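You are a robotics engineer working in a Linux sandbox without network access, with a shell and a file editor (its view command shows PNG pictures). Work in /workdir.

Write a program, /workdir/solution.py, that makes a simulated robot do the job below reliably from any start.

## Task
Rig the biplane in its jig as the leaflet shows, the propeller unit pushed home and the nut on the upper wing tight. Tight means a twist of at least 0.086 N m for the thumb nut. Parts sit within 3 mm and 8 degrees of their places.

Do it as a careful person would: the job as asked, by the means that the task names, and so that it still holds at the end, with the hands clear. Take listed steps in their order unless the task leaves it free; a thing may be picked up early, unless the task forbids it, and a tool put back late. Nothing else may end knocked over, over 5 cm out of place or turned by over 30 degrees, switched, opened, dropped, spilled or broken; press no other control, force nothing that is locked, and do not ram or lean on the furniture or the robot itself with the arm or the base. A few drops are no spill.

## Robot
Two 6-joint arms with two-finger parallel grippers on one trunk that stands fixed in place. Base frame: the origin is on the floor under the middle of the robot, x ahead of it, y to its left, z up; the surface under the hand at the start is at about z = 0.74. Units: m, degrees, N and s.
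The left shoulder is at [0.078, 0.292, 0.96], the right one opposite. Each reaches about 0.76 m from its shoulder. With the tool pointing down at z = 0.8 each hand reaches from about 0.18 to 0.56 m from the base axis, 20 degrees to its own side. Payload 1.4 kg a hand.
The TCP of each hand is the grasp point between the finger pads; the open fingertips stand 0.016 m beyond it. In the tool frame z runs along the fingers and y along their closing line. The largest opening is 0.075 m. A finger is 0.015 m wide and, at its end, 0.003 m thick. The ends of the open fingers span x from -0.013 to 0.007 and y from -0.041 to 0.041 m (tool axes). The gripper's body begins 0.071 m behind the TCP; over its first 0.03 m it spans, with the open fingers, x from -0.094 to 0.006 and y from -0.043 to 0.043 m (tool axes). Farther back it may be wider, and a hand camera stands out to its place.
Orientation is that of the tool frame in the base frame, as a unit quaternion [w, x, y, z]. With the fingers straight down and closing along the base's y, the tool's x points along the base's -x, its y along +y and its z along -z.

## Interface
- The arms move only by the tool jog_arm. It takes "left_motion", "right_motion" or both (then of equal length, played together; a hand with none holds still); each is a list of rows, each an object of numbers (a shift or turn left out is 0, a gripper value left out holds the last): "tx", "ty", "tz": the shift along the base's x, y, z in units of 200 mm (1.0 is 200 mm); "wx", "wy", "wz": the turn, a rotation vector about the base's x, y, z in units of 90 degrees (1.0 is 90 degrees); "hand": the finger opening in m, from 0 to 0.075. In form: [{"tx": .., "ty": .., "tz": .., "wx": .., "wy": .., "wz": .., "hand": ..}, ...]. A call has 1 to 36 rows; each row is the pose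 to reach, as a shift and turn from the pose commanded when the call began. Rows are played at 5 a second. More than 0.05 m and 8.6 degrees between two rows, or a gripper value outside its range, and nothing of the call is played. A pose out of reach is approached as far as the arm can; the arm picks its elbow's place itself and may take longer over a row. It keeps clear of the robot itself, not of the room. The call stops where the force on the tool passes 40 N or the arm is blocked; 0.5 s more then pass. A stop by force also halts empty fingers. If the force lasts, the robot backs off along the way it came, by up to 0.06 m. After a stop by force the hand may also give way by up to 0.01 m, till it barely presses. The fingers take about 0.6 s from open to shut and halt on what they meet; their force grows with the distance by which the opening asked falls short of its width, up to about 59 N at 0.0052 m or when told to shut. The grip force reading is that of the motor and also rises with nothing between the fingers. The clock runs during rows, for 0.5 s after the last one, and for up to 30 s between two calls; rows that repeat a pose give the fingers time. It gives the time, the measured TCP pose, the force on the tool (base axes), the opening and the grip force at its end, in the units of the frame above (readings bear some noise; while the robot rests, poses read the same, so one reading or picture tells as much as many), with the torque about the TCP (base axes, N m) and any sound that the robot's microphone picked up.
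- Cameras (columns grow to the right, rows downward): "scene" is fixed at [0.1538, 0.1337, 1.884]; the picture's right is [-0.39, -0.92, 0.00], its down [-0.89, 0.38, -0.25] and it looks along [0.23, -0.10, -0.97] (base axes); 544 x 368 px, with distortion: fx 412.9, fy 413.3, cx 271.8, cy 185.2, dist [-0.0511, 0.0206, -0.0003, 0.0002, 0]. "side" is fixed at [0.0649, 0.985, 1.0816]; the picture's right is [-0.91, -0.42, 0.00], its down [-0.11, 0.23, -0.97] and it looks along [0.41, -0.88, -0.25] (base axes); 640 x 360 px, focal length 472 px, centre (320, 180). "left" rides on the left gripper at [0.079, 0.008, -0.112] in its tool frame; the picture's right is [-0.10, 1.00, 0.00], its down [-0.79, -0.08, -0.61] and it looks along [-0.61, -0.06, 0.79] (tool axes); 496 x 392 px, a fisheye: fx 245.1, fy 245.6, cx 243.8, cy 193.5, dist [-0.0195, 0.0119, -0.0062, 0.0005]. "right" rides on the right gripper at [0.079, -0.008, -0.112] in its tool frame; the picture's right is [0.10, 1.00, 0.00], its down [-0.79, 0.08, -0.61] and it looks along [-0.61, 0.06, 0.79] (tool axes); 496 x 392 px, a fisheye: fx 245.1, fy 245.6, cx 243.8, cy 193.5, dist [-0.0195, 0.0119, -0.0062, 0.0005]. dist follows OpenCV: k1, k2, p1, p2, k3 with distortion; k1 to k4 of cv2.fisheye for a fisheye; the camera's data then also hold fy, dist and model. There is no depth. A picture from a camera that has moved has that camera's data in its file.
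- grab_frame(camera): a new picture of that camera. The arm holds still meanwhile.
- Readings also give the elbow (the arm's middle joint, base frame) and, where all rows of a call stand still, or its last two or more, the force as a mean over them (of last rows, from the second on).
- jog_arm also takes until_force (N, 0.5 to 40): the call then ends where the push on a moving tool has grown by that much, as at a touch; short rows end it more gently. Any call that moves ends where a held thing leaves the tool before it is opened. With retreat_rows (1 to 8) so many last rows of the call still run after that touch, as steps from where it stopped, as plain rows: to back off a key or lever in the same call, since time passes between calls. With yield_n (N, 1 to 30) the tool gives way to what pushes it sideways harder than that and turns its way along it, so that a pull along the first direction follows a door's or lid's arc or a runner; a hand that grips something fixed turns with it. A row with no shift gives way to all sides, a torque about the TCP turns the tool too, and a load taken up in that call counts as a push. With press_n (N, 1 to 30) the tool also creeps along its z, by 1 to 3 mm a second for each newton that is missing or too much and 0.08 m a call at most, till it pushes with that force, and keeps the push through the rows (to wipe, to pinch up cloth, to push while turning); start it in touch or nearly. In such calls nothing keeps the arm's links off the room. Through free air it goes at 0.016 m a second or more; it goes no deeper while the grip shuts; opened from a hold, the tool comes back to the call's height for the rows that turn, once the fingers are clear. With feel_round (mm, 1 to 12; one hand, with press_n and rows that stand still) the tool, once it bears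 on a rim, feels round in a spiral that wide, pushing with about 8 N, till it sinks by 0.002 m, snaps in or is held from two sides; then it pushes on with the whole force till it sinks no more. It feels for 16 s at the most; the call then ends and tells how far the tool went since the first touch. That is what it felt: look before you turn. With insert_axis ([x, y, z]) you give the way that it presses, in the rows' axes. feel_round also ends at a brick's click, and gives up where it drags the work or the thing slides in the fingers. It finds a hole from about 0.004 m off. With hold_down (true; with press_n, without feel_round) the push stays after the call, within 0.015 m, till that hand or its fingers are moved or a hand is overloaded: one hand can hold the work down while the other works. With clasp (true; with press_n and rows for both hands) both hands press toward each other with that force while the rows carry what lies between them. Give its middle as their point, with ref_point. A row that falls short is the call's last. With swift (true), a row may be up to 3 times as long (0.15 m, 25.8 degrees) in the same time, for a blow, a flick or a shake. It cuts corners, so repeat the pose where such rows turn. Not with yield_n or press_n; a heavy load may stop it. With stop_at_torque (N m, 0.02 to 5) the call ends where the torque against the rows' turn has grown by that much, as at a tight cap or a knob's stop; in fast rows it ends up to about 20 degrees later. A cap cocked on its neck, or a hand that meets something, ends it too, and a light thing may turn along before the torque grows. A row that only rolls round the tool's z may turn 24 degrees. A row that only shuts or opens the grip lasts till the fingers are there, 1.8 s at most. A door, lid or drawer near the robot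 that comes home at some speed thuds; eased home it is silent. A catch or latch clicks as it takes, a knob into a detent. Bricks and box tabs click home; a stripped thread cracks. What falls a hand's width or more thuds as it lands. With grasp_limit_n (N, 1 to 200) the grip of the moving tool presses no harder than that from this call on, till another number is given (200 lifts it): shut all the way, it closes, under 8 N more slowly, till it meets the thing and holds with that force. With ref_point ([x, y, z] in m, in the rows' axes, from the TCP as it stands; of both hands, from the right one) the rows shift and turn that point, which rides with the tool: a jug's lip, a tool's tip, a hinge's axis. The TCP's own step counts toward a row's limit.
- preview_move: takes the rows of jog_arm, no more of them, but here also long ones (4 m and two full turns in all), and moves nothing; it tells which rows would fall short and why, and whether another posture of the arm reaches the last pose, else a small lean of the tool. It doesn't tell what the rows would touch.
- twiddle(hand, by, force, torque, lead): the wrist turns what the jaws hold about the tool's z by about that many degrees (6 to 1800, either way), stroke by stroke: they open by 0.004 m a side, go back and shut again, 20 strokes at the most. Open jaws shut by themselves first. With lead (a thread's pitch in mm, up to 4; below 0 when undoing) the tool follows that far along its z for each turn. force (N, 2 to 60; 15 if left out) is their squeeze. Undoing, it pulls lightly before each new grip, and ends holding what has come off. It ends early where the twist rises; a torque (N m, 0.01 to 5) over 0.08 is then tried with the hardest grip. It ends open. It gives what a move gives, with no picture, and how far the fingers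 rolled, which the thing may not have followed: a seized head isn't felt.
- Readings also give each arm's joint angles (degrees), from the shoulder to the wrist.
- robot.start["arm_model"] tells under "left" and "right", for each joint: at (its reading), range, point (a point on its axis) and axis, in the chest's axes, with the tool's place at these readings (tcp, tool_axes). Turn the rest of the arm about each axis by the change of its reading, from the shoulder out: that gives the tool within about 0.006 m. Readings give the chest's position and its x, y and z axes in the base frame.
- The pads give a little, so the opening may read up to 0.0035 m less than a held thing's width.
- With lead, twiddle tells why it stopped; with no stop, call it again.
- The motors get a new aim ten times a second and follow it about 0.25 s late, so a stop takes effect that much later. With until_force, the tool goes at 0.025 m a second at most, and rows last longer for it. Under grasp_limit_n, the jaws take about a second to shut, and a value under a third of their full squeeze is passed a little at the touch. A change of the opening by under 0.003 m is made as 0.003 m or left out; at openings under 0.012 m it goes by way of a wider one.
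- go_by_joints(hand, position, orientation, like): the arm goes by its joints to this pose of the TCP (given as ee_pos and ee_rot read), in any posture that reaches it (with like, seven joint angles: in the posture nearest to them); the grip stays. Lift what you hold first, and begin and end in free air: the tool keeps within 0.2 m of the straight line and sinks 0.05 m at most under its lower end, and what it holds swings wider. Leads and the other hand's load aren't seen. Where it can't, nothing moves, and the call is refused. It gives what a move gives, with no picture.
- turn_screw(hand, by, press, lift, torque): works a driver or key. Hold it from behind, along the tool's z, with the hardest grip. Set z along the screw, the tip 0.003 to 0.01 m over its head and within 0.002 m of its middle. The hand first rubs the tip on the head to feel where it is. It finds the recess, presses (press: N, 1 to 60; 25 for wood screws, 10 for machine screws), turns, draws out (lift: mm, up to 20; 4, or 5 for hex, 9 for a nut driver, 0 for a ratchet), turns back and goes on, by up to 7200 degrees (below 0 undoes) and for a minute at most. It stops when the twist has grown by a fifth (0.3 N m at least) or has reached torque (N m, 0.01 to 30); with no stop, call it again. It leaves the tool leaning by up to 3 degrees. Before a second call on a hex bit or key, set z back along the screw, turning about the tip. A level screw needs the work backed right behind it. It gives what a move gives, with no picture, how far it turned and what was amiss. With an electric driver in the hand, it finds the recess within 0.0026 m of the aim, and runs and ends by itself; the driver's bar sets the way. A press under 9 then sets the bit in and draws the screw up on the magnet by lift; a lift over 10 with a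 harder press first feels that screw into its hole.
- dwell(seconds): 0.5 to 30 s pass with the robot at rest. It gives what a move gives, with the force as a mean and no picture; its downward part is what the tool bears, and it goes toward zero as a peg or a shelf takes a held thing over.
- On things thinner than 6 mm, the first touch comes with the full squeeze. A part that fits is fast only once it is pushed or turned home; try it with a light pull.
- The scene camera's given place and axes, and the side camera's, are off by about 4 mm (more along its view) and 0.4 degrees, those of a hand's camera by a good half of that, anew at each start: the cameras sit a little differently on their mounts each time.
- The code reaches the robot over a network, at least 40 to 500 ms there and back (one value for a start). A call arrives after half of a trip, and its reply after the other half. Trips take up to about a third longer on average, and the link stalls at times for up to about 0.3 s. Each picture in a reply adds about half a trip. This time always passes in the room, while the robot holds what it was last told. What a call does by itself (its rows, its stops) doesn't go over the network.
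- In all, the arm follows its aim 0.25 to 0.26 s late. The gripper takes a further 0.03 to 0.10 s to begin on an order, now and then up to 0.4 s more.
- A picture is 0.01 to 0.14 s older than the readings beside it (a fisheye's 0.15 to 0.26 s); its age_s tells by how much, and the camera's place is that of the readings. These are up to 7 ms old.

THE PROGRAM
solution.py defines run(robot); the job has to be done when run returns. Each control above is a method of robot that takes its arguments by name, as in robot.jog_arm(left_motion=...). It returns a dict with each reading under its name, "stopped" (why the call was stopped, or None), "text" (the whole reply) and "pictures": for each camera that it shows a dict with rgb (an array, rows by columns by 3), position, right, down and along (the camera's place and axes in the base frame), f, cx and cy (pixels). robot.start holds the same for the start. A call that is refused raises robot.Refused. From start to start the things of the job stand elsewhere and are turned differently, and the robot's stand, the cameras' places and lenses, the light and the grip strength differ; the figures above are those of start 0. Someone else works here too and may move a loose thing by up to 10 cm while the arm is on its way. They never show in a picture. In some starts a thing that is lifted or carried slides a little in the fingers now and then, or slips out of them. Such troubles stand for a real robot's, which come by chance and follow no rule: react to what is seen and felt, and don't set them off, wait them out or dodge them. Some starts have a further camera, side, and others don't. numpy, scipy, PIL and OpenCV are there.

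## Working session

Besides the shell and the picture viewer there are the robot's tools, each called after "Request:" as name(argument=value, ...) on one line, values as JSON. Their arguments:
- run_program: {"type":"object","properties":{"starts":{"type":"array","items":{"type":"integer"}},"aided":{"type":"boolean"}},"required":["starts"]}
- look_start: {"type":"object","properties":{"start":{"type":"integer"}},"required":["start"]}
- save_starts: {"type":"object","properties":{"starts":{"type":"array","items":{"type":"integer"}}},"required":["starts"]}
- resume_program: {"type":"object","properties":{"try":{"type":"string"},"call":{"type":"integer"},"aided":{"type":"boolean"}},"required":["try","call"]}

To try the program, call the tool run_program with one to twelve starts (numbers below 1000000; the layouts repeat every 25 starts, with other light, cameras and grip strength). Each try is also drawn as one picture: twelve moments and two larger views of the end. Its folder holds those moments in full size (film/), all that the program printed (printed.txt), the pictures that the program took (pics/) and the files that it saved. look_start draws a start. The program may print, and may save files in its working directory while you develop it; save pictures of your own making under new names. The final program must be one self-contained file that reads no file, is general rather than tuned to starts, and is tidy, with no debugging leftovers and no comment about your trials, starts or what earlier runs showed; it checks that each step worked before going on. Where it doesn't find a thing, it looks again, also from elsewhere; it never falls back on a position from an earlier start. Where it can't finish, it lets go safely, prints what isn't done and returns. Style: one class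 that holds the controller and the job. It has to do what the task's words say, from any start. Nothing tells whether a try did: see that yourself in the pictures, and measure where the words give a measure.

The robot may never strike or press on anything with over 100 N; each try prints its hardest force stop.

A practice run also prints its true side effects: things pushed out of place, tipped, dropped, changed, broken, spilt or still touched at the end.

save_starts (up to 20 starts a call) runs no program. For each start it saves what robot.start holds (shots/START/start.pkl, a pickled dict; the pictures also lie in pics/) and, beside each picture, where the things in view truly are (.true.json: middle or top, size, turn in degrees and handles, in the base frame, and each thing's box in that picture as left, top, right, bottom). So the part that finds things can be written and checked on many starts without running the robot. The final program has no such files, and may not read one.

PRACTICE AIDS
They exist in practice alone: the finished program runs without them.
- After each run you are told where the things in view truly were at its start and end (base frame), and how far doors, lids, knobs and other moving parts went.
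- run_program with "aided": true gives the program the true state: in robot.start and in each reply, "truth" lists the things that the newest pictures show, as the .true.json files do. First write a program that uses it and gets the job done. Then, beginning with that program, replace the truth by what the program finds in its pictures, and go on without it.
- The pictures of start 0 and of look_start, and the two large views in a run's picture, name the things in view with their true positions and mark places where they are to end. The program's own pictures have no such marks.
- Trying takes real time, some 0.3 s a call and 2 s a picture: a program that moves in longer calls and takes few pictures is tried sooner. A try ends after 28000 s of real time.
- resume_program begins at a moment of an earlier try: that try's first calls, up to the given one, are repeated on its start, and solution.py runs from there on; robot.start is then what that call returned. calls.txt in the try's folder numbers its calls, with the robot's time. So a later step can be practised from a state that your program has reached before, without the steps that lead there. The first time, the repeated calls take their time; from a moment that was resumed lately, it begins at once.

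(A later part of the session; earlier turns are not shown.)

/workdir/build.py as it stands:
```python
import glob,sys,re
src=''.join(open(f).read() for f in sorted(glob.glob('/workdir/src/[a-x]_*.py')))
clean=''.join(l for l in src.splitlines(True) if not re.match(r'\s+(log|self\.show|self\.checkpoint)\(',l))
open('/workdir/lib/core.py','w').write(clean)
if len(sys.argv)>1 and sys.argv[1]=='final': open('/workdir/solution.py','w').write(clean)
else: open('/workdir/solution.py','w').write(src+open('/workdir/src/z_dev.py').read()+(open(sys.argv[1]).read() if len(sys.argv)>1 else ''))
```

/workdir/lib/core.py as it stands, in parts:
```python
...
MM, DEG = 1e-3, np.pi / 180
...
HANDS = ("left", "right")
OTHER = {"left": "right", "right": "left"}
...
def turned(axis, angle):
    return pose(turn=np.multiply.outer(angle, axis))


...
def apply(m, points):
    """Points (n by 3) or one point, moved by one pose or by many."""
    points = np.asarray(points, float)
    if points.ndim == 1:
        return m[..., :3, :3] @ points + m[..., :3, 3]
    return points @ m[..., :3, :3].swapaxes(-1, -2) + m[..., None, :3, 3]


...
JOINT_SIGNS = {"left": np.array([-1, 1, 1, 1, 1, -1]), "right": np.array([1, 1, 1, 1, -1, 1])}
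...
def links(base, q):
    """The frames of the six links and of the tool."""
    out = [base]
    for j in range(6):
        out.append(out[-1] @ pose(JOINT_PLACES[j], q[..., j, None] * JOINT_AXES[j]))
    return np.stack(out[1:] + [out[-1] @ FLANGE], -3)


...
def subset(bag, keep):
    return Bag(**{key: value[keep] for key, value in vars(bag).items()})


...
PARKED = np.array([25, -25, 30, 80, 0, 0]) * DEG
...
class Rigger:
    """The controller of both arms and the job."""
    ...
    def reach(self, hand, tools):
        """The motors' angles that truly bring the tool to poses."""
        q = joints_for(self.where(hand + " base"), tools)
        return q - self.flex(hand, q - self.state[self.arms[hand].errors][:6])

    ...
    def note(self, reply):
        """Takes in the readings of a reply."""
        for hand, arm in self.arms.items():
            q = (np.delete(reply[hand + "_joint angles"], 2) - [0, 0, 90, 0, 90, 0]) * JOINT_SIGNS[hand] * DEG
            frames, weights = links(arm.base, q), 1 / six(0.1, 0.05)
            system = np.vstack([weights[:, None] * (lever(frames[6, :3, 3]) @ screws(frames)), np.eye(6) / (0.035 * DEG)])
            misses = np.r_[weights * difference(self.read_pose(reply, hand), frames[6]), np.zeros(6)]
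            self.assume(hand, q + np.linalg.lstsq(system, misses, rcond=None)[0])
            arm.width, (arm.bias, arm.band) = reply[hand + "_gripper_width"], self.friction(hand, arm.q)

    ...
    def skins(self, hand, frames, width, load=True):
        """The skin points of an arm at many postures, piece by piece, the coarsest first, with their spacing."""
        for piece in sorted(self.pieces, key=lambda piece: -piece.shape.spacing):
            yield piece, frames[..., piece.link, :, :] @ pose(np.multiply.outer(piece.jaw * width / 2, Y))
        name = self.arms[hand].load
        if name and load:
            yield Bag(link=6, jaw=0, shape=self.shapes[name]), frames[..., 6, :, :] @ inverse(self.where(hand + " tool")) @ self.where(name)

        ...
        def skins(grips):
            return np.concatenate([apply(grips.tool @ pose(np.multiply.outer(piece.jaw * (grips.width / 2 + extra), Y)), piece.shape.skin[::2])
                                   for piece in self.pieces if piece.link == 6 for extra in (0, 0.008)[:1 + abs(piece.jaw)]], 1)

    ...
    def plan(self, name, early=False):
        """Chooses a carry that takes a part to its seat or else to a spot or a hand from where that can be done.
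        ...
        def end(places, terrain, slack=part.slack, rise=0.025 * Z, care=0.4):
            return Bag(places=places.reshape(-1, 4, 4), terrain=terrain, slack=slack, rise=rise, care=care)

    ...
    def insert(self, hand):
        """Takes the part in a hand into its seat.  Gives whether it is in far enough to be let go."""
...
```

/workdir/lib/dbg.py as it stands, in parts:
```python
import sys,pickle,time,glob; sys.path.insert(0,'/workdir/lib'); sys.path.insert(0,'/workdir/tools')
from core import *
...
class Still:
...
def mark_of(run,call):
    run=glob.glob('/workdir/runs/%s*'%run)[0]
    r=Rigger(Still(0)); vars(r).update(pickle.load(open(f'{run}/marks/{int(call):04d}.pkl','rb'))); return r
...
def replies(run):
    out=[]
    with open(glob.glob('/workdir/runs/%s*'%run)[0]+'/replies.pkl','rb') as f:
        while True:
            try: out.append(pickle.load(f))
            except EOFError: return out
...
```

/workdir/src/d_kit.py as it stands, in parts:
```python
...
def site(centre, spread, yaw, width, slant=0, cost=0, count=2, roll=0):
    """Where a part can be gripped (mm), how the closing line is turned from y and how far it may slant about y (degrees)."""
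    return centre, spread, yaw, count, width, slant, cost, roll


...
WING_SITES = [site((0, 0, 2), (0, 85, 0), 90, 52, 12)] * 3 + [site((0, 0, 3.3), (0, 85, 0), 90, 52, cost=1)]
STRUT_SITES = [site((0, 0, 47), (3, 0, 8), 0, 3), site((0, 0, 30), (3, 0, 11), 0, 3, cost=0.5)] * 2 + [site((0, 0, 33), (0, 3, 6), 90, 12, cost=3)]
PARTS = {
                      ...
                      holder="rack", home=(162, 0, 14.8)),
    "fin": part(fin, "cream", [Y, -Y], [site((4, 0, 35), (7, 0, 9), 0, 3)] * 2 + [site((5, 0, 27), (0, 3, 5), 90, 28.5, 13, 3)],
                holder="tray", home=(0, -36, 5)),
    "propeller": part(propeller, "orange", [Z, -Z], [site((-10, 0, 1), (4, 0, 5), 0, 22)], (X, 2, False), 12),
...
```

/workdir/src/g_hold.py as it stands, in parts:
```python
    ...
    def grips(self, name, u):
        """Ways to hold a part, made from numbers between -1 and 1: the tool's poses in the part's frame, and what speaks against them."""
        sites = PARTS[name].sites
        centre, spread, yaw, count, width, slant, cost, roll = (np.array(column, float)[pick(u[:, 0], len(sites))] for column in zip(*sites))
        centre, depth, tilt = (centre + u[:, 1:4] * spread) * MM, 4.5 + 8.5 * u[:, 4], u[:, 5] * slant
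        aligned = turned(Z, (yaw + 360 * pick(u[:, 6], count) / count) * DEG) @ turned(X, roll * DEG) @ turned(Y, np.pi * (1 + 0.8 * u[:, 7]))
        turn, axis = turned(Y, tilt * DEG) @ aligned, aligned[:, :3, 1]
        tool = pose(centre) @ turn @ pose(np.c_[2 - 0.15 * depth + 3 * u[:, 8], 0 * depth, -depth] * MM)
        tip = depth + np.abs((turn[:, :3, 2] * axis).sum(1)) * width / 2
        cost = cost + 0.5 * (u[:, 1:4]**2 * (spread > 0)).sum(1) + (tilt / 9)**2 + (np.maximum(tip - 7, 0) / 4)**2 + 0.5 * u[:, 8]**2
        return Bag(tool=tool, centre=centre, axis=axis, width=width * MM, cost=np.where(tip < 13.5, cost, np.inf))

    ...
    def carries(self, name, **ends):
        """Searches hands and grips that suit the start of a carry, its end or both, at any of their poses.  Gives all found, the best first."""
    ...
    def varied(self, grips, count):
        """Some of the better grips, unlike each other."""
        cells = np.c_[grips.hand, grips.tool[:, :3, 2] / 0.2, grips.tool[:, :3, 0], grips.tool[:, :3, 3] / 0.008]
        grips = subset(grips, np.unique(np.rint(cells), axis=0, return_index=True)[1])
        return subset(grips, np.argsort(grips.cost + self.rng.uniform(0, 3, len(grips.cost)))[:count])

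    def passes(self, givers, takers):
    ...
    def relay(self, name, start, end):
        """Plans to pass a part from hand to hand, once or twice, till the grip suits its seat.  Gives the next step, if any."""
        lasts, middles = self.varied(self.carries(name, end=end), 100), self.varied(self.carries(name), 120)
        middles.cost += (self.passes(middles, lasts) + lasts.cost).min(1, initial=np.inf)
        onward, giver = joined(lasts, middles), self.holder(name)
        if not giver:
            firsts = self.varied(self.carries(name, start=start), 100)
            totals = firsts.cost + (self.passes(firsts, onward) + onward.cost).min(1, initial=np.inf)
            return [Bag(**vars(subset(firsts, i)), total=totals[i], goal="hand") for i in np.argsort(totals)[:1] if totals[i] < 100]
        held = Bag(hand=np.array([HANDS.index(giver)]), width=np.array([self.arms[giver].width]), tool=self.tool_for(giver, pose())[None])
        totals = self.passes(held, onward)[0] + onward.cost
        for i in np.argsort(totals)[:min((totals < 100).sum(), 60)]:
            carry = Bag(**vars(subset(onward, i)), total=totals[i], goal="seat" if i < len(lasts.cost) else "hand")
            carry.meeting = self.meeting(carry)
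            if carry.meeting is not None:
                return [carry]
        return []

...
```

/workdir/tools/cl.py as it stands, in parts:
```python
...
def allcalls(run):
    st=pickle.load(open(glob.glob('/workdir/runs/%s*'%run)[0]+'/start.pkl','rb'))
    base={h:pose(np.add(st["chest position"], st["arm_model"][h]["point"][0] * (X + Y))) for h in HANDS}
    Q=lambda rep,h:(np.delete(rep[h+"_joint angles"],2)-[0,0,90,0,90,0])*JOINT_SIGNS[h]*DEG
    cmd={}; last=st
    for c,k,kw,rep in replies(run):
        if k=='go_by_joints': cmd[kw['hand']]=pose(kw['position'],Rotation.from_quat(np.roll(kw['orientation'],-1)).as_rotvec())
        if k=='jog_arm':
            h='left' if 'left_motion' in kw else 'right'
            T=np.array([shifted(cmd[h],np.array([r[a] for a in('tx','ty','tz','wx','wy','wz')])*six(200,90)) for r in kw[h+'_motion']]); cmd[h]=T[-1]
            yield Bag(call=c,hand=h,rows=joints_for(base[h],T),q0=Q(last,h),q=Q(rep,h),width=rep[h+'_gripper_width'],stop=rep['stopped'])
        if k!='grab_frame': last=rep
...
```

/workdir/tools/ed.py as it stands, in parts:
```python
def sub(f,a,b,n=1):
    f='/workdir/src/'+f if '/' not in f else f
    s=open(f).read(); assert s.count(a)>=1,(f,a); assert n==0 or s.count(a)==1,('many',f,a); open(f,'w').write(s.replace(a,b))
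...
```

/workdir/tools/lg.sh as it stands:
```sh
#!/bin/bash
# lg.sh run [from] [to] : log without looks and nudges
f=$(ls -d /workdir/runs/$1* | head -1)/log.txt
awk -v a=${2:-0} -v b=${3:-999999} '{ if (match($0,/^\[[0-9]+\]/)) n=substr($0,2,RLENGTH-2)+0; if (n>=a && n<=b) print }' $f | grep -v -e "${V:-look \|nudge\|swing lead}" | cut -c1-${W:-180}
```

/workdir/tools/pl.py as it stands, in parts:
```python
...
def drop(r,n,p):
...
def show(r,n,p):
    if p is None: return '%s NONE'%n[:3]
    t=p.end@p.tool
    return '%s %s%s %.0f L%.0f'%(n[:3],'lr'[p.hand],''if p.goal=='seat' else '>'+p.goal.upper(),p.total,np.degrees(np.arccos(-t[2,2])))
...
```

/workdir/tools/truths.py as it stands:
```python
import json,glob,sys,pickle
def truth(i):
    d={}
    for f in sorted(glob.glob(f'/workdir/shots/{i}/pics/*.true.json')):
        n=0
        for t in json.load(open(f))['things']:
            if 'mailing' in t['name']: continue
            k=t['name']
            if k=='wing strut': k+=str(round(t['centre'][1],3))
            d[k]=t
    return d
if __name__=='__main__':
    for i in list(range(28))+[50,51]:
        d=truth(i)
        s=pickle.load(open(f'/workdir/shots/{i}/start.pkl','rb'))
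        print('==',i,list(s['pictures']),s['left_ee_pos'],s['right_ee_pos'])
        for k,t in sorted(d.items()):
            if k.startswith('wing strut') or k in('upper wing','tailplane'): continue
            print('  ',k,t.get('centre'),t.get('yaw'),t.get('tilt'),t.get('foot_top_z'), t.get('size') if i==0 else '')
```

```bash
cd /workdir; for s in 300 306 316 320; do echo == $s; grep "plan \|take \|TROUBLE\|STOP\|guard\|REFUSED\|travel.*False" runs/044_start$s/log.txt | sed -n '/plan tailplane/,$p' | cut -c1-150 | head -24; done; python3 tools/ins.py 044 tailplane fin strut | cut -c1-200
```

```text
== 300
[218] plan tailplane left hand 7.9 lean 7 7 at [0.   7.62 3.3 ] 5.8s
[228] take tailplane True width 37.2 force 28.0 off plan [ 0.09 -0.49 -1.4  -0.2  -0.03 -0.07]
[228] plan tailplane right hand 7.3 lean 90 90 at [ -2.07 -39.64   1.5 ] 2.3s
[244] take tailplane True width 2.3 force 30.8 off plan [ 0.26  0.8   0.88 -0.2   0.4  -0.68]
[244] plan tailplane left seat 4.2 lean 109 89 at [ 0.88 38.88  1.5 ] 2.4s
[262] take tailplane True width 2.3 force 31.3 off plan [-0.05 -0.44  0.1  -0.35 -0.13 -0.14]
[271] guard 1541 0.018 [0.6  0.61 0.61] [1.33 1.41 1.5 ]
[283] guarding at [-47.03  -2.69  28.  ] way [-0.01  0.43 -0.9 ] [-0.09  0.49 -0.03  1.3   1.46 -0.11]
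[353] plan fin right seat 8.4 lean 59 60 at [-3.    0.   41.45] 3.5s
[365] take fin True width 1.9 force 30.9 off plan [ 0.27  0.93  0.52  0.49  0.2  -0.36]
[371] guard 16 0.007 [1.22 1.32 1.51] [4.97 5.71 6.92]
[378] guarding at [19.51 -0.02 28.  ] way [ 0.34 -0.89 -0.31] [-0.47  0.84 -0.26 -0.09  0.28 -0.32]
[426] plan left strut NONE
[426] TROUBLE the left strut couldn't be gripped
[436] plan left strut NONE
[436] TROUBLE the left strut couldn't be gripped
[445] plan left strut NONE
[445] TROUBLE the left strut couldn't be gripped
[453] plan left strut NONE
[453] TROUBLE the left strut couldn't be gripped
[462] plan left strut NONE
[462] TROUBLE the left strut couldn't be gripped
== 306
[172] plan tailplane left hand 6.6 lean 2 2 at [0.   0.93 1.5 ] 5.1s
[183] take tailplane True width 37.4 force 27.5 off plan [ 0.67  1.08 -0.27  0.14  0.13 -0.18]
[183] plan tailplane right hand 5.9 lean 90 90 at [  3.51 -41.82   1.5 ] 2.4s
[201] take tailplane True width 2.3 force 30.5 off plan [ 0.05  0.21 -0.92 -0.13  2.12  1.1 ]
[201] plan tailplane left seat 3.6 lean 127 90 at [ 3.59 40.4   1.5 ] 1.6s
[218] take tailplane True width 2.3 force 31.0 off plan [ 0.47  0.1   0.19  0.24 -0.47 -0.02]
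[226] guard 2053 0.018 [0.55 0.57 0.58] [1.06 1.18 1.3 ]
[239] guarding at [-47.97  -0.94  28.  ] way [ 0.07 -0.05 -1.  ] [ 0.54 -0.12  0.62  1.53  1.29 -0.41]
[286] plan fin right seat 1.0 lean 44 46 at [ 2.31  0.   34.56] 0.4s
[301] take fin True width 2.5 force 30.9 off plan [ 0.43 -0.56 -1.23  0.25  0.    0.57]
[307] guard 38 0.012 [0.76 0.77 0.8 ] [1.65 1.52 2.  ]
[314] guarding at [-47.11   0.74  28.  ] way [ 0.72 -0.33 -0.6 ] [-0.5  -0.98  0.23 -0.04  0.17 -0.06]
[358] travel left False [ 25. -25.  30.  80.   0.   0.] 1.2s
[364] plan left strut right seat 1.1 lean 42 42 at [-0.48  0.   51.73] 0.3s
[375] take left strut True width 2.7 force 29.5 off plan [-0.25 -0.28 -0.79  0.11  0.01  0.2 ]
[381] guard 90 0.018 [1.01 1.02 1.03] [3.41 3.41 3.41]
[388] guarding at [ -9.7  132.21   0.  ] way [ 0.42 -0.78 -0.46] [-0.42  0.62 -0.55  0.53 -0.16 -0.42]
== 316
[134] plan tailplane left hand 12.5 lean 8 7 at [ 0.   -4.03  1.5 ] 5.7s
[150] take tailplane True width 37.0 force 30.3 off plan [ 0.74  0.2  -1.05 -0.57  0.25 -0.23]
[150] plan tailplane right hand 7.0 lean 90 90 at [  2.06 -40.06   1.5 ] 2.3s
[167] take tailplane True width 2.4 force 31.5 off plan [-0.36  0.51 -0.38  0.01  0.15 -0.31]
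[167] plan tailplane left seat 4.2 lean 116 89 at [ 1.12 35.33  1.5 ] 2.3s
[182] take tailplane True width 2.4 force 32.2 off plan [ 0.59  1.06  0.14  0.11 -0.04  0.45]
[191] guard 2197 0.018 [0.63 0.63 0.65] [1.07 1.13 1.11]
[198] guarding at [-47.94   1.97  28.  ] way [-0.15  0.04 -0.99] [-0.09  0.77 -0.    0.01 -0.33  0.04]
[242] plan fin right seat 1.0 lean 42 45 at [ 0.04  0.   32.26] 0.4s
[257] take fin True width 2.7 force 31.7 off plan [ 0.9   0.24 -0.27  0.62 -0.78 -0.19]
[263] guard 48 0.018 [0.79 0.8  0.8 ] [1.58 1.63 1.65]
[270] guarding at [-45.3    0.12  28.  ] way [ 0.94  0.23 -0.26] [0.55 0.66 0.03 0.36 0.2  0.22]
[322] travel left False [ 25. -25.  30.  80.   0.   0.] 1.3s
[327] plan left strut right seat 0.6 lean 34 34 at [-0.14  0.   48.56] 0.3s
[340] take left strut True width 2.7 force 31.6 off plan [ 0.96  0.2   0.11  0.18  0.15 -0.03]
[347] guard 165 0.018 [1.3 1.3 1.3] [3.96 3.97 4.3 ]
[354] guarding at [-13.32 132.34   0.  ] way [ 0.26 -0.86 -0.44] [ 0.68 -0.17  0.22  0.14  0.05  0.02]
== 320
[167] plan tailplane left hand 10.4 lean 16 17 at [ 0.  11.   1.5] 4.3s
[179] take tailplane True width 37.1 force 28.7 off plan [-0.22  0.71 -0.05  0.06  0.8   0.1 ]
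[179] plan tailplane right seat 8.3 lean 64 64 at [  0.  -16.    1.5] 2.3s
[194] take tailplane True width 37.1 force 27.3 off plan [0.08 0.41 0.09 0.01 0.06 0.15]
[203] guard 1552 0.018 [0.57 0.58 0.58] [1.41 1.5  1.27]
[213] guarding at [-44.76  -0.53  28.  ] way [ 0.2  -0.26 -0.94] [-0.32 -0.08 -0.22 -0.15  0.1   0.34]
[243] plan fin right seat 0.5 lean 30 32 at [ 3.55  0.   37.78] 0.4s
[254] take fin True width 2.6 force 32.0 off plan [ 0.37 -0.3  -0.07 -0.1  -0.49  0.43]
[261] guard 312 0.018 [0.86 0.89 0.89] [1.84 2.3  1.76]
[268] guarding at [-45.91   0.13  28.  ] way [ 0.74 -0.24 -0.63] [-0.43  0.04 -0.81  0.11 -0.03 -0.08]
[331] plan left strut right seat 0.3 lean 13 13 at [-0.49  0.   52.25] 0.4s
[344] take left strut True width 2.6 force 30.8 off plan [-0.19  0.07  0.27 -0.76 -0.54 -0.22]
[350] guard 167 0.018 [1.04 1.07 1.18] [3.19 1.97 4.18]
[351] travel left False [-59.86  66.72 -27.17   5.08  59.31   9.56] 1.7s
[351] travel left False [-61.13  65.63 -22.61  -5.87  48.75  29.09] 1.9s
[356] guarding at [-11.11 132.37   0.  ] way [ 0.39 -0.79 -0.48] [ 0.94 -0.28 -0.02  0.1   0.12  0.27]
tailplane   300 283 l89 G 14m(0.4) w3.0 S-0.7 =0.1 
fin         300 378 r60 G 4m(0.5) w11.1 S10.1 S10.2 l11.5 l7.4 S0.0 =-0.2 
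tailplane   306 239 l90 G 9m(0.4) w0.0 =-0.1 
fin         306 314 r46 G 9m(0.4) w8.1 l-0.2 =-0.2 
left strut  306 388 r42 G 6m(0.3) w7.8 l0.1 =-0.2 
tailplane   316 198 l89 G 7m(0.4) w1.4 l0.8 =-0.1 
fin         316 270 r45 G 8m(0.5) w10.7 S3.5 l1.0 S0.4 l0.4 =0.4 
left strut  316 354 r34 G 7m(0.4) w9.3 S0.4 =-0.1 
tailplane   320 213 r64 G 4m(0.4) w0.2 =-0.2 
fin         320 268 r32 G 5m(0.4) w12.0 S12.0 2m(0.4) w11.6 S6.8 l0.9 S0.7 l3.5 =0.2 
left strut  320 356 r13 G 3m(0.4) w5.9 l0.9 S-0.5 l0.7 =-0.3 
```

```bash
cd /workdir; export OMP_NUM_THREADS=1 OPENBLAS_NUM_THREADS=1; sed -n '/^def fin()/,/^def pylon/p' src/b_models.py | head -8; cat > /tmp/e.py <<'E'
import sys; sys.path.insert(0,'/workdir/tools')
from ed import *
sub('d_kit.py','''STRUT_SITES = [site((0, 0, 47), (3, 0, 8), 0, 3), site((0, 0, 30), (3, 0, 11), 0, 3, cost=0.5)] * 2 + [site((0, 0, 33), (0, 3, 6), 90, 12, cost=3)]''',
'''STRUT_SITES = [site((0, 0, 47), (3, 0, 8), 0, 3)] * 2 + [site((0, 0, 32), (2, 0, 8), 0, 3, cost=0.5), site((0, 0, 10), (2, 0, 4), 0, 3),
                                                          site((0, 0, 33), (0, 3, 6), 90, 12, cost=3)]''')
sub('d_kit.py','''[site((4, 0, 35), (7, 0, 9), 0, 3)] * 2 + [site((5, 0, 27), (0, 3, 5), 90, 28.5, 13, 3)],''',
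'''[site((4, 0, 35), (7, 0, 9), 0, 3)] * 2
                + [site((0, 0, 10), (2, 0, 5), 0, 3), site((5, 0, 27), (0, 3, 5), 90, 28.5, 13, 3)],''')
E
python3 /tmp/e.py; python3 build.py; cat > /tmp/r5.py <<'E'
import sys; sys.path.insert(0,'/workdir/lib')
from dbg import *
run,call,n=sys.argv[1],int(sys.argv[2]),sys.argv[3].replace('_',' ')
import inspect as I
print(I.getsource(load)); print(I.getsource(mark_of))
E
python3 /tmp/r5.py 044_start300 426 left_strut
```

```text
def fin():
    foot, root, half = 12, 15, 1.5
    return [prism([(-13.5, root), (-5.1, 40.6), (4, 50.7), (16.1, 49.9), (21.3, 36), (18.5, root)], -half, half, "cream", None, 1),
            box(-6.6, 6.6, -half, half, 0, foot, "cream"), box(-9, 9, -half, half, foot, root, "cream")] + [
        mark(oblong(10.9, 32.4, 3.2, 15.5), k * half, "red", 1) for k in BOTH]


def propeller():
def load(run,call):
    """Rigger and shot of a snapshot"""
    run=glob.glob('/workdir/runs/%s*'%run)[0]
    if not hasattr(load,'r'): load.r=Rigger(Still(0))
    r=Rigger.__new__(Rigger); vars(r).update(vars(load.r))
    mem,shot=pickle.load(open(f'{run}/snaps/{int(call):04d}.pkl','rb')); vars(r).update(mem); r.covariance=r.covariance.astype(float); shot.image=shot.image.astype(np.float32)
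    import os
    for n in filter(None,os.environ.get('RE','').replace('_',' ').split(',')):
        if n in r.present:
            for _ in range(2): r.loosen(n,six(1,1.5)); r.fit(shot,[n],0)
            if os.environ.get('SAY') and n in shot.seen: print(call,n,'%.0f %.2f'%(shot.seen[n].count,shot.seen[n].fit))
    return r,shot

def mark_of(run,call):
    run=glob.glob('/workdir/runs/%s*'%run)[0]
    r=Rigger(Still(0)); vars(r).update(pickle.load(open(f'{run}/marks/{int(call):04d}.pkl','rb'))); return r
```

```bash
cd /workdir; export OMP_NUM_THREADS=1 OPENBLAS_NUM_THREADS=1; cat > tools/pm.py <<'E'
"""pm.py run markcall part [seeds] : plan chain from a mark of a real run"""
import sys; sys.path.insert(0,'/workdir/tools')
from pl import *
run,call,n=sys.argv[1],int(sys.argv[2]),sys.argv[3].replace('_',' ')
def d(g):
    t=g.tool; return '%s %s %.1f c%.1f at%s w%.0f z%s x%s'%('lr'[g.hand],g.goal,g.total,g.cost,np.round(g.centre/MM).astype(int),g.width/MM,np.round(t[:3,2],2),np.round(t[:3,0],1))
for seed in range(int(sys.argv[4]) if len(sys.argv)>4 else 1):
    r=mark_of(run,call); r.rng=np.random.default_rng(seed); t=time.time()
    for h in HANDS:
        if not r.arms[h].load: r.arms[h].q=PARKED*[np.sign(r.arms[h].base[1,3]),1,1,1,1,1]
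    for k in range(5):
        p=r.plan(n); print(seed,d(p) if p else 'NONE',np.round(r.reach(HANDS[p.hand],p.end@p.tool)/DEG).astype(int) if p and p.goal=='seat' else '','%.0fs'%(time.time()-t))
        if p is None or p.goal=='seat': break
        drop(r,n,p)
E
grep "MARK fitted tail" runs/044_start300/log.txt; (python3 tools/pm.py 044_start300 426 left_strut 3 > /tmp/o1 2>&1 & python3 tools/pm.py 044_start300 $(grep "MARK fitted tail" runs/044_start300/log.txt | sed 's/\[\([0-9]*\)\].*/\1/') fin 3 > /tmp/o2 2>&1; wait); cat /tmp/o1 /tmp/o2
```

```text
[347] MARK fitted tailplane clock 738.0 cpu 116 18:35:15
0 r hand 9.8 c0.7 at[-1  0 49] w3 z[ 0.73  0.   -0.68] x[-0.7  0.  -0.7]  5s
0 NONE  6s
1 NONE  5s
2 r hand 8.6 c0.5 at[ 0  0 47] w3 z[ 0.72  0.   -0.69] x[-0.7  0.  -0.7]  4s
2 NONE  5s
0 r seat 8.2 c8.2 at[-3  0 44] w3 z[ 0.87  0.   -0.49] x[-0.5  0.  -0.9] [ 47  66 -42  16 -39  28] 4s
1 r seat 8.1 c8.1 at[-3  0 44] w3 z[ 0.87  0.   -0.49] x[-0.5  0.  -0.9] [ 47  66 -41  16 -39  28] 4s
2 r seat 8.2 c8.2 at[-3  0 43] w3 z[ 0.87  0.   -0.49] x[-0.5  0.  -0.9] [ 47  65 -41  15 -39  28] 4s
```

```bash
cd /workdir; export OMP_NUM_THREADS=1 OPENBLAS_NUM_THREADS=1; cat > /tmp/r6.py <<'E'
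import sys; sys.path.insert(0,'/workdir/tools')
from pl import *
run,call,n=sys.argv[1],int(sys.argv[2]),sys.argv[3].replace('_',' ')
def d(g,i):
    t=g.tool[i]; return '%s c%.1f at%s w%.0f z%s x%s'%('lr'[g.hand[i]],g.cost[i] if hasattr(g,'cost') else 0,np.round(g.centre[i]/MM).astype(int) if hasattr(g,'centre') else '',g.width[i]/MM,np.round(t[:3,2],2),np.round(t[:3,0],1))
r=mark_of(run,call); r.rng=np.random.default_rng(0)
for h in HANDS: r.arms[h].q=PARKED*[np.sign(r.arms[h].base[1,3]),1,1,1,1,1]
oc=r.carries
def c(name,**e):
    f=oc(name,**e)
    if 'end' in e:
        for h in(0,1):
            k=np.flatnonzero((f.hand==h))
            if len(k): print('   ',list(e),len(k),d(f,k[0]),np.round(r.reach(HANDS[h],f.end[k[0]]@f.tool[k[0]])/DEG).astype(int))
    return f
r.carries=c
op=r.passes
def p(a,b):
    f=op(a,b); T=(a.cost[:,None] if hasattr(a,'cost') else 0)+f+b.cost
    print('passes',f.shape,np.isfinite(f).sum(),np.bincount(a.hand),np.bincount(b.hand))
    for k in np.argsort(T.ravel())[:3]:
        i,j=np.unravel_index(k,T.shape); print('  %.1f pass %.1f |'%(T[i,j],f[i,j]),d(a,i),'|',d(b,j))
    return f
r.passes=p
om=r.meeting; cnt=[0]
def m(cy):
    f=om(cy); cnt[0]+=1
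    if f is not None or cnt[0]<3: print('meeting',cnt,'%.1f'%cy.total,cy.goal,f)
    return f
r.meeting=m
for k in range(3):
    pl=r.plan(n); print(show(r,n,pl))
    if not pl or pl.goal=='seat': break
    drop(r,n,pl)
E
python3 /tmp/r6.py 044_start300 426 left_strut | cut -c1-200
```

```text
    ['end'] 530 l c0.1 at[ 1  0 48] w3 z[-0.09  0.   -1.  ] x[-1.   0.   0.1] [-11  52 -27  69  -1 -10]
    ['end'] 113 r c1.2 at[ 0  0 48] w3 z[ 0.97  0.   -0.23] x[-0.2  0.  -1. ] [ 64  71 -36  -5 -60  26]
passes (120, 100) 554 [60 60] [92  8]
  2.3 pass 2.0 | r c0.1 at[1 0 9] w3 z[0.95 0.   0.3 ] x[-0.3 -0.   1. ] | l c0.1 at[ 0  0 50] w3 z[ 0.23  0.   -0.97] x[-1.   0.  -0.2]
  2.4 pass 2.2 | r c0.1 at[1 0 9] w3 z[0.95 0.   0.3 ] x[-0.3 -0.   1. ] | l c0.1 at[-1  0 46] w3 z[-0.06 -0.   -1.  ] x[ 1.   0.  -0.1]
  2.4 pass 2.2 | r c0.1 at[1 0 9] w3 z[0.95 0.   0.3 ] x[-0.3 -0.   1. ] | l c0.1 at[ 1  0 48] w3 z[-0.09  0.   -1.  ] x[-1.   0.   0.1]
passes (41, 220) 246 [ 0 41] [152  68]
  9.8 pass 2.2 | r c0.7 at[-1  0 49] w3 z[ 0.73  0.   -0.68] x[-0.7  0.  -0.7] | l c6.9 at[0 0 8] w3 z[-0.81  0.   -0.59] x[-0.6  0.   0.8]
  11.0 pass 2.1 | r c2.0 at[-3  0 47] w3 z[ 0.83  0.   -0.56] x[-0.6  0.  -0.8] | l c6.9 at[0 0 8] w3 z[-0.81  0.   -0.59] x[-0.6  0.   0.8]
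  11.3 pass 3.7 | r c0.7 at[ 0  0 44] w3 z[ 0.74  0.   -0.68] x[-0.7  0.  -0.7] | l c6.9 at[0 0 8] w3 z[-0.81  0.   -0.59] x[-0.6  0.   0.8]
lef r>HAND 10 L47
    ['end'] 504 l c0.0 at[ 0  0 45] w3 z[-0.02 -0.   -1.  ] x[ 1.  0. -0.] [-11  45 -15  58   0 -11]
    ['end'] 148 r c1.2 at[ 0  0 48] w3 z[-0.96 -0.   -0.28] x[ 0.3  0.  -1. ] [ 64  70 -38   2 -59  30]
passes (120, 100) 328 [59 61] [85 15]
  2.3 pass 2.0 | r c0.1 at[1 0 9] w3 z[ 0.96  0.   -0.26] x[0.3 0.  1. ] | l c0.1 at[-1  0 50] w3 z[-0.04  0.   -1.  ] x[-1.  0.  0.]
  2.4 pass 2.0 | r c0.1 at[1 0 9] w3 z[ 0.96  0.   -0.26] x[0.3 0.  1. ] | l c0.3 at[ 1  0 49] w3 z[-0.4  -0.   -0.92] x[ 0.9  0.  -0.4]
  2.6 pass 2.0 | r c0.5 at[0 0 8] w3 z[ 1.    0.   -0.09] x[0.1 0.  1. ] | l c0.1 at[-1  0 50] w3 z[-0.04  0.   -1.  ] x[-1.  0.  0.]
passes (1, 220) 3 [0 1] [144  76]
  inf pass inf | r c0.0 at w3 z[-0.73  0.   -0.68] x[ 0.7  0.  -0.7] | l c0.2 at[-1  0 44] w3 z[-0.11 -0.   -0.99] x[ 1.   0.  -0.1]
  inf pass inf | r c0.0 at w3 z[-0.73  0.   -0.68] x[ 0.7  0.  -0.7] | l c0.1 at[ 0  0 46] w3 z[ 0.27  0.   -0.96] x[-1.   0.  -0.3]
  inf pass inf | r c0.0 at w3 z[-0.73  0.   -0.68] x[ 0.7  0.  -0.7] | l c0.3 at[-1  0 49] w3 z[ 0.11  0.   -0.99] x[1.  0.  0.1]
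lef NONE
```

```bash
cd /workdir; export OMP_NUM_THREADS=1 OPENBLAS_NUM_THREADS=1; cat > /tmp/e.py <<'E'
import sys; sys.path.insert(0,'/workdir/tools')
from ed import *
sub('g_hold.py','turned(Y, np.pi * (1 + 0.8 * u[:, 7]))','turned(Y, np.pi * (1 + u[:, 7]))')
sub('g_hold.py','''"""Some of the better grips, unlike each other."""''','''"""Some of the better grips of each hand, unlike each other."""''')
sub('g_hold.py','''        return subset(grips, np.argsort(grips.cost + self.rng.uniform(0, 3, len(grips.cost)))[:count])
''','''        order = np.argsort(grips.cost + self.rng.uniform(0, 3, len(grips.cost)))
        return subset(grips, np.concatenate([order[grips.hand[order] == h][:count] for h in (0, 1)]))
''')
sub('g_hold.py','self.varied(self.carries(name, end=end), 100), self.varied(self.carries(name), 120)','self.varied(self.carries(name, end=end), 50), self.varied(self.carries(name), 200)')
sub('g_hold.py','self.varied(self.carries(name, start=start), 100)','self.varied(self.carries(name, start=start), 60)')
E
python3 /tmp/e.py; python3 build.py;  (python3 tools/pm.py 044_start300 426 left_strut 4 > /tmp/o1 2>&1 & python3 tools/pm.py 044_start300 347 fin 3 > /tmp/o2 2>&1; wait); cat /tmp/o1 /tmp/o2
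```

```text
0 r hand 6.5 c0.6 at[ 0  0 48] w3 z[ 0.79  0.   -0.62] x[-0.6  0.  -0.8]  6s
0 l hand 5.7 c3.7 at[0 0 7] w3 z[-0.26 -0.    0.97] x[-1.  -0.  -0.3]  8s
0 r seat 3.2 c1.2 at[-1  0 49] w3 z[-0.96 -0.   -0.28] x[ 0.3  0.  -1. ] [ 64  71 -40   2 -59  29] 10s
1 r hand 6.0 c0.5 at[ 0  0 48] w3 z[ 0.73  0.   -0.69] x[-0.7  0.  -0.7]  5s
1 l hand 5.7 c3.7 at[-1  0  9] w3 z[0.54 0.   0.84] x[-0.8 -0.   0.5]  7s
1 r seat 3.5 c1.4 at[ 2  0 46] w3 z[-0.96 -0.   -0.29] x[ 0.3  0.  -1. ] [ 64  71 -39   3 -59  31] 8s
2 r hand 6.3 c0.7 at[ 0  0 47] w3 z[ 0.78  0.   -0.62] x[-0.6  0.  -0.8]  5s
2 l hand 5.7 c3.7 at[0 0 8] w3 z[0.34 0.   0.94] x[-0.9 -0.   0.3]  7s
2 r seat 3.2 c1.2 at[ 1  0 50] w3 z[ 0.97  0.   -0.24] x[-0.2  0.  -1. ] [ 64  71 -37  -4 -60  26] 9s
3 r hand 6.1 c0.6 at[ 0  0 51] w3 z[ 0.74  0.   -0.67] x[-0.7  0.  -0.7]  5s
3 l hand 6.0 c4.0 at[ 2  0 10] w3 z[0.41 0.   0.91] x[-0.9 -0.   0.4]  7s
3 r seat 3.4 c1.4 at[-1  0 52] w3 z[ 0.96  0.   -0.28] x[-0.3  0.  -1. ] [ 64  70 -39   2 -59  29] 8s
0 r seat 8.2 c8.2 at[-3  0 43] w3 z[ 0.87  0.   -0.49] x[-0.5  0.  -0.9] [ 47  65 -40  15 -39  28] 4s
1 r seat 8.2 c8.2 at[-3  0 44] w3 z[ 0.87  0.   -0.49] x[-0.5  0.  -0.9] [ 47  65 -40  15 -39  28] 4s
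2 r seat 8.6 c8.6 at[-3  0 43] w3 z[ 0.86  0.   -0.51] x[-0.5  0.  -0.9] [ 47  66 -44  18 -38  28] 4s
```

```bash
cd /workdir; export OMP_NUM_THREADS=1 OPENBLAS_NUM_THREADS=1; python3 /tmp/r6.py 044_start300 347 fin | cut -c1-200;  grep "travel left False \[ 25" -B8 -A6 runs/044_start306/log.txt | grep -v "look \|nudge" | cut -c1-170
```

```text
    ['start', 'end'] 1338 r c8.2 at[-3  0 43] w3 z[ 0.87  0.   -0.49] x[-0.5  0.  -0.9] [ 47  65 -40  15 -39  28]
    ['end'] 209 l c0.3 at[ 4  0 34] w3 z[ 0.47  0.   -0.88] x[-0.9  0.  -0.5] [-21  53 -31  40   9 -18]
    ['end'] 7 r c3.8 at[-2  0 42] w3 z[ 0.87  0.   -0.49] x[-0.5  0.  -0.9] [ 47  67 -44  16 -39  27]
passes (400, 42) 392 [200 200] [38  4]
  3.6 pass 2.6 | r c0.1 at[-1  0  9] w3 z[0.89 0.   0.46] x[ 0.5  0.  -0.9] | l c0.8 at[ 5  0 44] w3 z[ 0.64  0.   -0.77] x[-0.8  0.  -0.6]
  3.8 pass 2.7 | r c0.1 at[-1  0  9] w3 z[0.89 0.   0.46] x[ 0.5  0.  -0.9] | l c0.9 at[ 2  0 42] w3 z[ 0.45  0.   -0.89] x[-0.9  0.  -0.5]
  3.9 pass 2.8 | r c0.2 at[1 0 8] w3 z[0.75 0.   0.67] x[-0.7 -0.   0.7] | l c0.8 at[ 5  0 44] w3 z[ 0.64  0.   -0.77] x[-0.8  0.  -0.6]
passes (53, 442) 794 [ 0 53] [238 204]
  9.7 pass 2.1 | r c1.1 at[ 8  0 43] w3 z[ 0.8   0.   -0.61] x[-0.6  0.  -0.8] | l c6.5 at[-1  0  5] w3 z[0.54 0.   0.84] x[ 0.8  0.  -0.5]
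  9.7 pass 2.0 | r c1.1 at[ 8  0 43] w3 z[ 0.8   0.   -0.61] x[-0.6  0.  -0.8] | l c6.6 at[-1  0  7] w3 z[0.32 0.   0.95] x[-0.9 -0.   0.3]
  9.8 pass 2.1 | r c1.3 at[ 9  0 42] w3 z[ 0.69  0.   -0.72] x[-0.7  0.  -0.7] | l c6.5 at[-1  0  5] w3 z[0.54 0.   0.84] x[ 0.8  0.  -0.5]
fin r 8 L60
[353]     lowered gaps [ 0.31  0.02 -0.26  0.31  0.03 -0.24] rot [-0.03 -0.11  0.05] doubt 0.41
[353] MARK inserted fin clock 720.4 cpu 103 18:34:49
[358]     confirm fin gaps [ 0.5   0.28 -0.19  0.5   0.32 -0.23] rot [0.39 0.22 0.18] doubt 0.81
[358] MARK fitted fin clock 727.8 cpu 104 18:34:55
[358] travel left False [ 25. -25.  30.  80.   0.   0.] 1.2s
[364] inspect left strut True [  71.89 -329.27    4.45   -0.55    0.05   -0.31] doubt 0.3
[364] plan left strut right seat 1.1 lean 42 42 at [-0.48  0.   51.73] 0.3s
[368] settle right True [ 0.19 -0.87  1.01 -0.   -0.04 -0.11] in 1
```

```bash
cd /workdir; grep -H "slipped\|left the tool\|SOUND" runs/04[0-4]*/log.txt | cut -c1-190; echo; grep -h "TROUBLE" runs/04[2-4]*/log.txt | sed 's/^\[[0-9]*\] //' | sort | uniq -c | sort -rn; grep -H "STOP" runs/04[34]*/log.txt | cut -c1-150 | grep -v 208
```

```text
runs/040_start28/log.txt:[47] SOUND ['heard: thud']
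runs/040_start31/log.txt:[47] SOUND ['heard: thud']
runs/042_start105/log.txt:[498] SOUND ['heard: crash']
runs/042_start106/log.txt:[217] STOP jog_arm stopped in row 1 (right hand): the held thing left the tool; the commanded pose is now the measured one
runs/042_start116/log.txt:[236] STOP jog_arm stopped in row 6 (right hand): the held thing left the tool; the commanded pose is now the measured one
runs/042_start116/log.txt:[237] TROUBLE the tailplane slipped out of the fingers
runs/043_start200/log.txt:[745] SOUND ['heard: thud, thud']
runs/043_start216/log.txt:[193] STOP jog_arm stopped in row 27 (right hand): the held thing left the tool; the commanded pose is now the measured one
runs/043_start216/log.txt:[194] TROUBLE the tailplane slipped out of the fingers
runs/043_start219/log.txt:[931] STOP jog_arm stopped in row 29 (left hand): the held thing left the tool; the commanded pose is now the measured one
runs/043_start219/log.txt:[950] STOP jog_arm stopped in row 23 (left hand): the held thing left the tool; the commanded pose is now the measured one

     21 TROUBLE the tailplane couldn't be gripped
     15 TROUBLE the fuselage wasn't found
     10 TROUBLE the fin couldn't be gripped
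      8 TROUBLE there is no way to the seat of the tailplane
      6 TROUBLE the lower wing couldn't be gripped
      6 TROUBLE the left strut couldn't be gripped
      5 TROUBLE the tailplane wasn't found
      5 TROUBLE the fin didn't go in
      4 TROUBLE there is no way to the seat of the pylon
      4 TROUBLE the tailplane didn't go in
      3 TROUBLE the propeller isn't home
      3 TROUBLE the propeller didn't go in
      3 TROUBLE the left strut didn't go in
      3 TROUBLE the fuselage couldn't be gripped
      2 TROUBLE there is no way to the seat of the propeller
      2 TROUBLE there is no way to the seat of the nut
      2 TROUBLE there is no way to the nut
      2 TROUBLE the tailplane slipped out of the fingers
      2 TROUBLE the fingers lost the nut
      1 TROUBLE the upper wing isn't home
      1 TROUBLE the right strut can't be made out in the hand
      1 TROUBLE the pylon didn't go in
      1 TROUBLE the propeller couldn't be gripped
      1 TROUBLE the fin wasn't found
runs/043_start200/log.txt:[568] STOP jog_arm stopped in row 21 (right hand): the arm was blocked; the commanded pose is now the measured one
runs/043_start215/log.txt:[358] STOP jog_arm out of reach
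runs/043_start216/log.txt:[193] STOP jog_arm stopped in row 27 (right hand): the held thing left the tool; the commanded pose is now the measured one
runs/043_start217/log.txt:[589] STOP jog_arm out of reach
runs/043_start217/log.txt:[849] STOP jog_arm out of reach
runs/043_start219/log.txt:[328] STOP jog_arm out of reach
runs/043_start219/log.txt:[931] STOP jog_arm stopped in row 29 (left hand): the held thing left the tool; the commanded pose is now the measured one
runs/043_start219/log.txt:[950] STOP jog_arm stopped in row 23 (left hand): the held thing left the tool; the commanded pose is now the measured one
```

```bash
cd /workdir; export OMP_NUM_THREADS=1 OPENBLAS_NUM_THREADS=1; cat > /tmp/s1.py <<'E'
import sys; sys.path.insert(0,'/workdir/lib')
from dbg import *
for run,c in (('043_start215',358),('043_start217',589),('043_start217',849),('043_start219',328),('043_start200',568)):
    R=replies(run); R={x[0]:x for x in R} if isinstance(R,list) else R
    x=R[c]; kw,rep=x[-2],x[-1]; h='left' if 'left_motion' in kw else 'right'
    prev=max(k for k in R if k<c and h+'_joint angles' in R[k][-1])
    print(run,c,h,len(kw[h+'_motion']),'rows |',[l for l in rep['text'].split('\n') if 'reach' in l or 'block' in l][0][:260])
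    print('   from',R[prev][-1][h+'_joint angles'],'to',rep[h+'_joint angles'],rep[h+'_ee_pos'], 'other',rep[OTHER[h]+'_ee_pos'])
E
python3 /tmp/s1.py; tools/lg.sh 043_start200 555 572 | cut -c1-150
```

```text
043_start215 358 right 11 rows | right hand out of reach, approached as far as the arm can: row 7 (row 7: the arm would meet the robot's body; short by 0.006 m and 0.0 degrees)
   from [60.3, 57.4, 0.0, 106.8, -50.2, 95.5, 92.8] to [60.6, 53.7, 0.0, 113.3, -53.2, 95.7, 92.8] [0.317, 0.2101, 0.795] other [0.1831, 0.3567, 0.9951]
043_start217 589 left 5 rows | left hand out of reach, approached as far as the arm can: row 2 (row 2: the arm would meet the robot's body; short by 0.011 m and 2.0 degrees)
   from [67.7, 56.9, 0.0, 71.8, 64.0, 151.4, 57.4] to [67.8, 57.4, 0.0, 72.0, 64.1, 151.3, 57.7] [0.3309, -0.0252, 0.8171] other [0.1825, -0.3576, 0.9948]
043_start217 849 right 35 rows | right hand out of reach, approached as far as the arm can: row 20 (row 20: the arm would meet the other arm; short by 0.015 m and 3.0 degrees)
   from [10.5, -16.4, 0.0, 115.3, 77.3, 71.1, -55.7] to [26.0, -24.5, 0.0, 125.1, 14.0, 51.9, -82.8] [0.3631, -0.0763, 1.1127] other [0.4544, 0.0029, 0.877]
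043_start219 328 right 8 rows | right hand out of reach, approached as far as the arm can: row 5 (row 5: the arm would meet the robot's body; short by 0.008 m and 1.0 degrees)
   from [59.4, 29.3, 0.0, 95.7, 39.4, 120.2, 60.7] to [61.8, 35.0, 0.0, 96.2, 32.1, 117.6, 58.8] [0.307, 0.0684, 0.8243] other [0.183, 0.3578, 0.9936]
043_start200 568 right 21 rows | stopped in row 21 (right hand): the arm was blocked; the commanded pose is now the measured one
   from [63.8, 79.2, 0.0, 29.3, 27.0, 149.7, 39.0] to [64.0, 80.1, 0.0, 27.4, 28.2, 152.3, 43.8] [0.4576, 0.2108, 0.8392] other [0.4998, 0.2881, 0.8318]
[559] refit left strut 0.34 -> 0.52 [-7.77 -1.45  2.15  0.27  7.07 -0.73]
[560]     swung gaps [-7.85 -1.42 11.05 -7.98 -1.44  9.14] rot [-0.41  7.82 -0.07] doubt 4.60
[563] refit left strut 0.30 -> 0.46 [ 0.89  1.11  0.11  1.99 -1.42  2.24]
[564] refit left strut 0.17 -> 0.50 [ 6.68  1.9  -1.9   1.6  -5.4  -0.26]
[564]     shaken gaps [-0.55  1.18  1.72 -0.57  1.8   1.35] rot [2.7  1.58 2.5 ] doubt 2.93
[564] MARK entered left strut clock 1071.9 cpu 165 16:50:53
[566] refit lower wing 0.11 -> 0.46 [-3.57 -1.53  6.09 -5.73 -1.24 -2.76]
[566] reseat lower wing 0.46 0.46 [-6.43 -0.62 11.48 -1.4  -1.3   0.3 ]
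[566] refit fin 0.35 -> 0.76 [-0.55 -0.73  0.2  -0.94  0.91 -0.04]
[566] refit fuselage 0.12 -> 0.45 [-0.33  0.69 -0.19  0.1  -0.05 -1.05]
[566] reseat propeller 0.13 0.13 [ 3.77 -1.78 -6.65  2.95 -1.86 -5.52]
[567] reseat lower wing 0.56 0.56 [-7.08  0.1  10.9  -0.46 -0.67 -0.36]
[567]     lowered gaps [ 0.07  1.27 -0.11  0.01  2.49  0.14] rot [ 6.15 -0.79  5.05] doubt 0.81
[568] STOP jog_arm stopped in row 21 (right hand): the arm was blocked; the commanded pose is now the measured one
[570] refit lower wing 0.19 -> 0.44 [-0.14 -0.37 -0.54  2.04 -0.08 -1.17]
[570] reseat lower wing 0.44 0.44 [-8.4  -0.27  8.    0.5  -0.88  0.69]
[570] refit fuselage 0.32 -> 0.47 [-2.79  0.1  -0.06 -0.03  0.   -1.79]
[570] reseat fuselage 0.47 0.47 [-0.57  0.33 -0.13 -0.54 -0.49 -0.47]
[570] reseat propeller 0.21 0.21 [ 6.71 -2.96 -4.81  5.24 -3.08 -4.06]
[570] refit pylon 0.30 -> 0.84 [ 0.13 -0.13  0.16 -0.01 -0.36 -0.27]
[571] reseat lower wing 0.58 0.58 [-12.81   0.35   7.88  -0.38  -0.59   0.64]
[571]     lowered gaps [ 0.32  2.   -0.19  0.27  3.11  0.4 ] rot [ 7.11 -2.16  4.67] doubt 0.71
[572] TROUBLE the left strut didn't go in
[572] MARK trouble clock 1092.2 cpu 169 16:51:27
```

```bash
cd /workdir; export OMP_NUM_THREADS=1 OPENBLAS_NUM_THREADS=1; sed -n '/^def room/,/^def /p' src/b_models.py | head -12; sed -n '/^def robot_pieces/,/^def room/p' src/b_models.py | sed -n 11,16p; cat > /tmp/s2.py <<'E'
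import sys; sys.path.insert(0,'/workdir/lib')
from dbg import *
r=Rigger(Still(0))
for h,j in (('right',[60.6, 53.7, 0.0, 113.3, -53.2, 95.7, 92.8]),('left',[67.8, 57.4, 0.0, 72.0, 64.1, 151.3, 57.7]),('right',[61.8, 35.0, 0.0, 96.2, 32.1, 117.6, 58.8])):
    q=(np.delete(j,2)-[0,0,90,0,90,0])*JOINT_SIGNS[h]*DEG
    F=links(r.arms[h].base,q); print(h,q/DEG,np.round(F[:,:3,3],3).tolist())
    for p,pl in r.skins(h,F,np.array(.03),False):
        P=apply(pl,p.shape.skin); k=np.abs(P[:,1])<.17
        if k.any() and P[k,0].min()<.25: print('   link',p.link,'%.0f'%(p.shape.spacing/MM),np.round(P[k][P[k,0].argmin()],3))
E
python3 /tmp/s2.py
```

```text
def room():
    """The robot's stand, mast and shoulders, with the berth that its controller gives them, and a floor for the hands."""
    return [box(-100, 168, -480, 480, 0, 930, "grey"), box(-100, 65, -65, 65, 0, 1900, "grey"), box(-100, 1020, -920, 920, 0, 600, "grey")] + [
        rod(60, k * 300, 72, 0, 1060, "grey") for k in BOTH]


def bench():
                     (3, 0, 30, [box(-35, 105, -38, 38, -35, 75, "robot")]),
                     (2, 0, 40, [prism([(-35, -35), (-35, 35), (50, 95), (245, 95), (245, 25), (40, -35)], -40, 40, "robot", None, 1)]),
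                     (1, 0, 50, [box(-38, 38, -48, 48, 60, 295, "robot")])]


def skin_of(corners, spacing):
right [ 60.6  53.7  23.3 -53.2  -5.7  92.8] [[0.06, -0.3, 0.96], [0.07, -0.282, 0.96], [0.174, -0.097, 1.116], [0.23, 0.002, 0.891], [0.263, 0.061, 0.861], [0.263, 0.061, 0.861], [0.316, 0.21, 0.794]]
   link 1 50 [ 0.08 -0.17  0.99]
   link 2 40 [ 0.12 -0.11  1.14]
   link 3 30 [ 0.17 -0.02  0.87]
   link 6 24 [0.22 0.05 0.86]
   link 6 14 [0.25 0.13 0.79]
   link 6 12 [0.18 0.15 0.84]
   link 6 7 [0.17 0.17 0.83]
left [-67.8  57.4 -18.   64.1  61.3 -57.7] [[0.06, 0.3, 0.96], [0.068, 0.282, 0.96], [0.152, 0.076, 1.102], [0.238, -0.135, 0.993], [0.231, -0.119, 0.921], [0.231, -0.119, 0.921], [0.331, -0.025, 0.817]]
   link 1 50 [0.06 0.17 1.07]
   link 2 40 [0.1  0.11 1.1 ]
   link 3 30 [ 0.18 -0.1   0.9 ]
   link 6 24 [ 0.19 -0.11  0.92]
   link 6 12 [ 0.18 -0.04  0.84]
   link 6 7 [ 0.17 -0.01  0.83]
right [ 61.8  35.    6.2  32.1 -27.6  58.8] [[0.06, -0.3, 0.96], [0.069, -0.282, 0.96], [0.141, -0.149, 1.176], [0.247, 0.048, 1.06], [0.257, 0.067, 0.989], [0.257, 0.067, 0.989], [0.307, 0.069, 0.825]]
   link 1 50 [ 0.08 -0.16  1.19]
   link 2 40 [ 0.09 -0.16  1.2 ]
   link 3 30 [0.19 0.03 1.08]
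   link 6 24 [0.22 0.06 1.  ]
   link 6 12 [0.17 0.06 0.9 ]
   link 6 7 [0.16 0.05 0.88]
```

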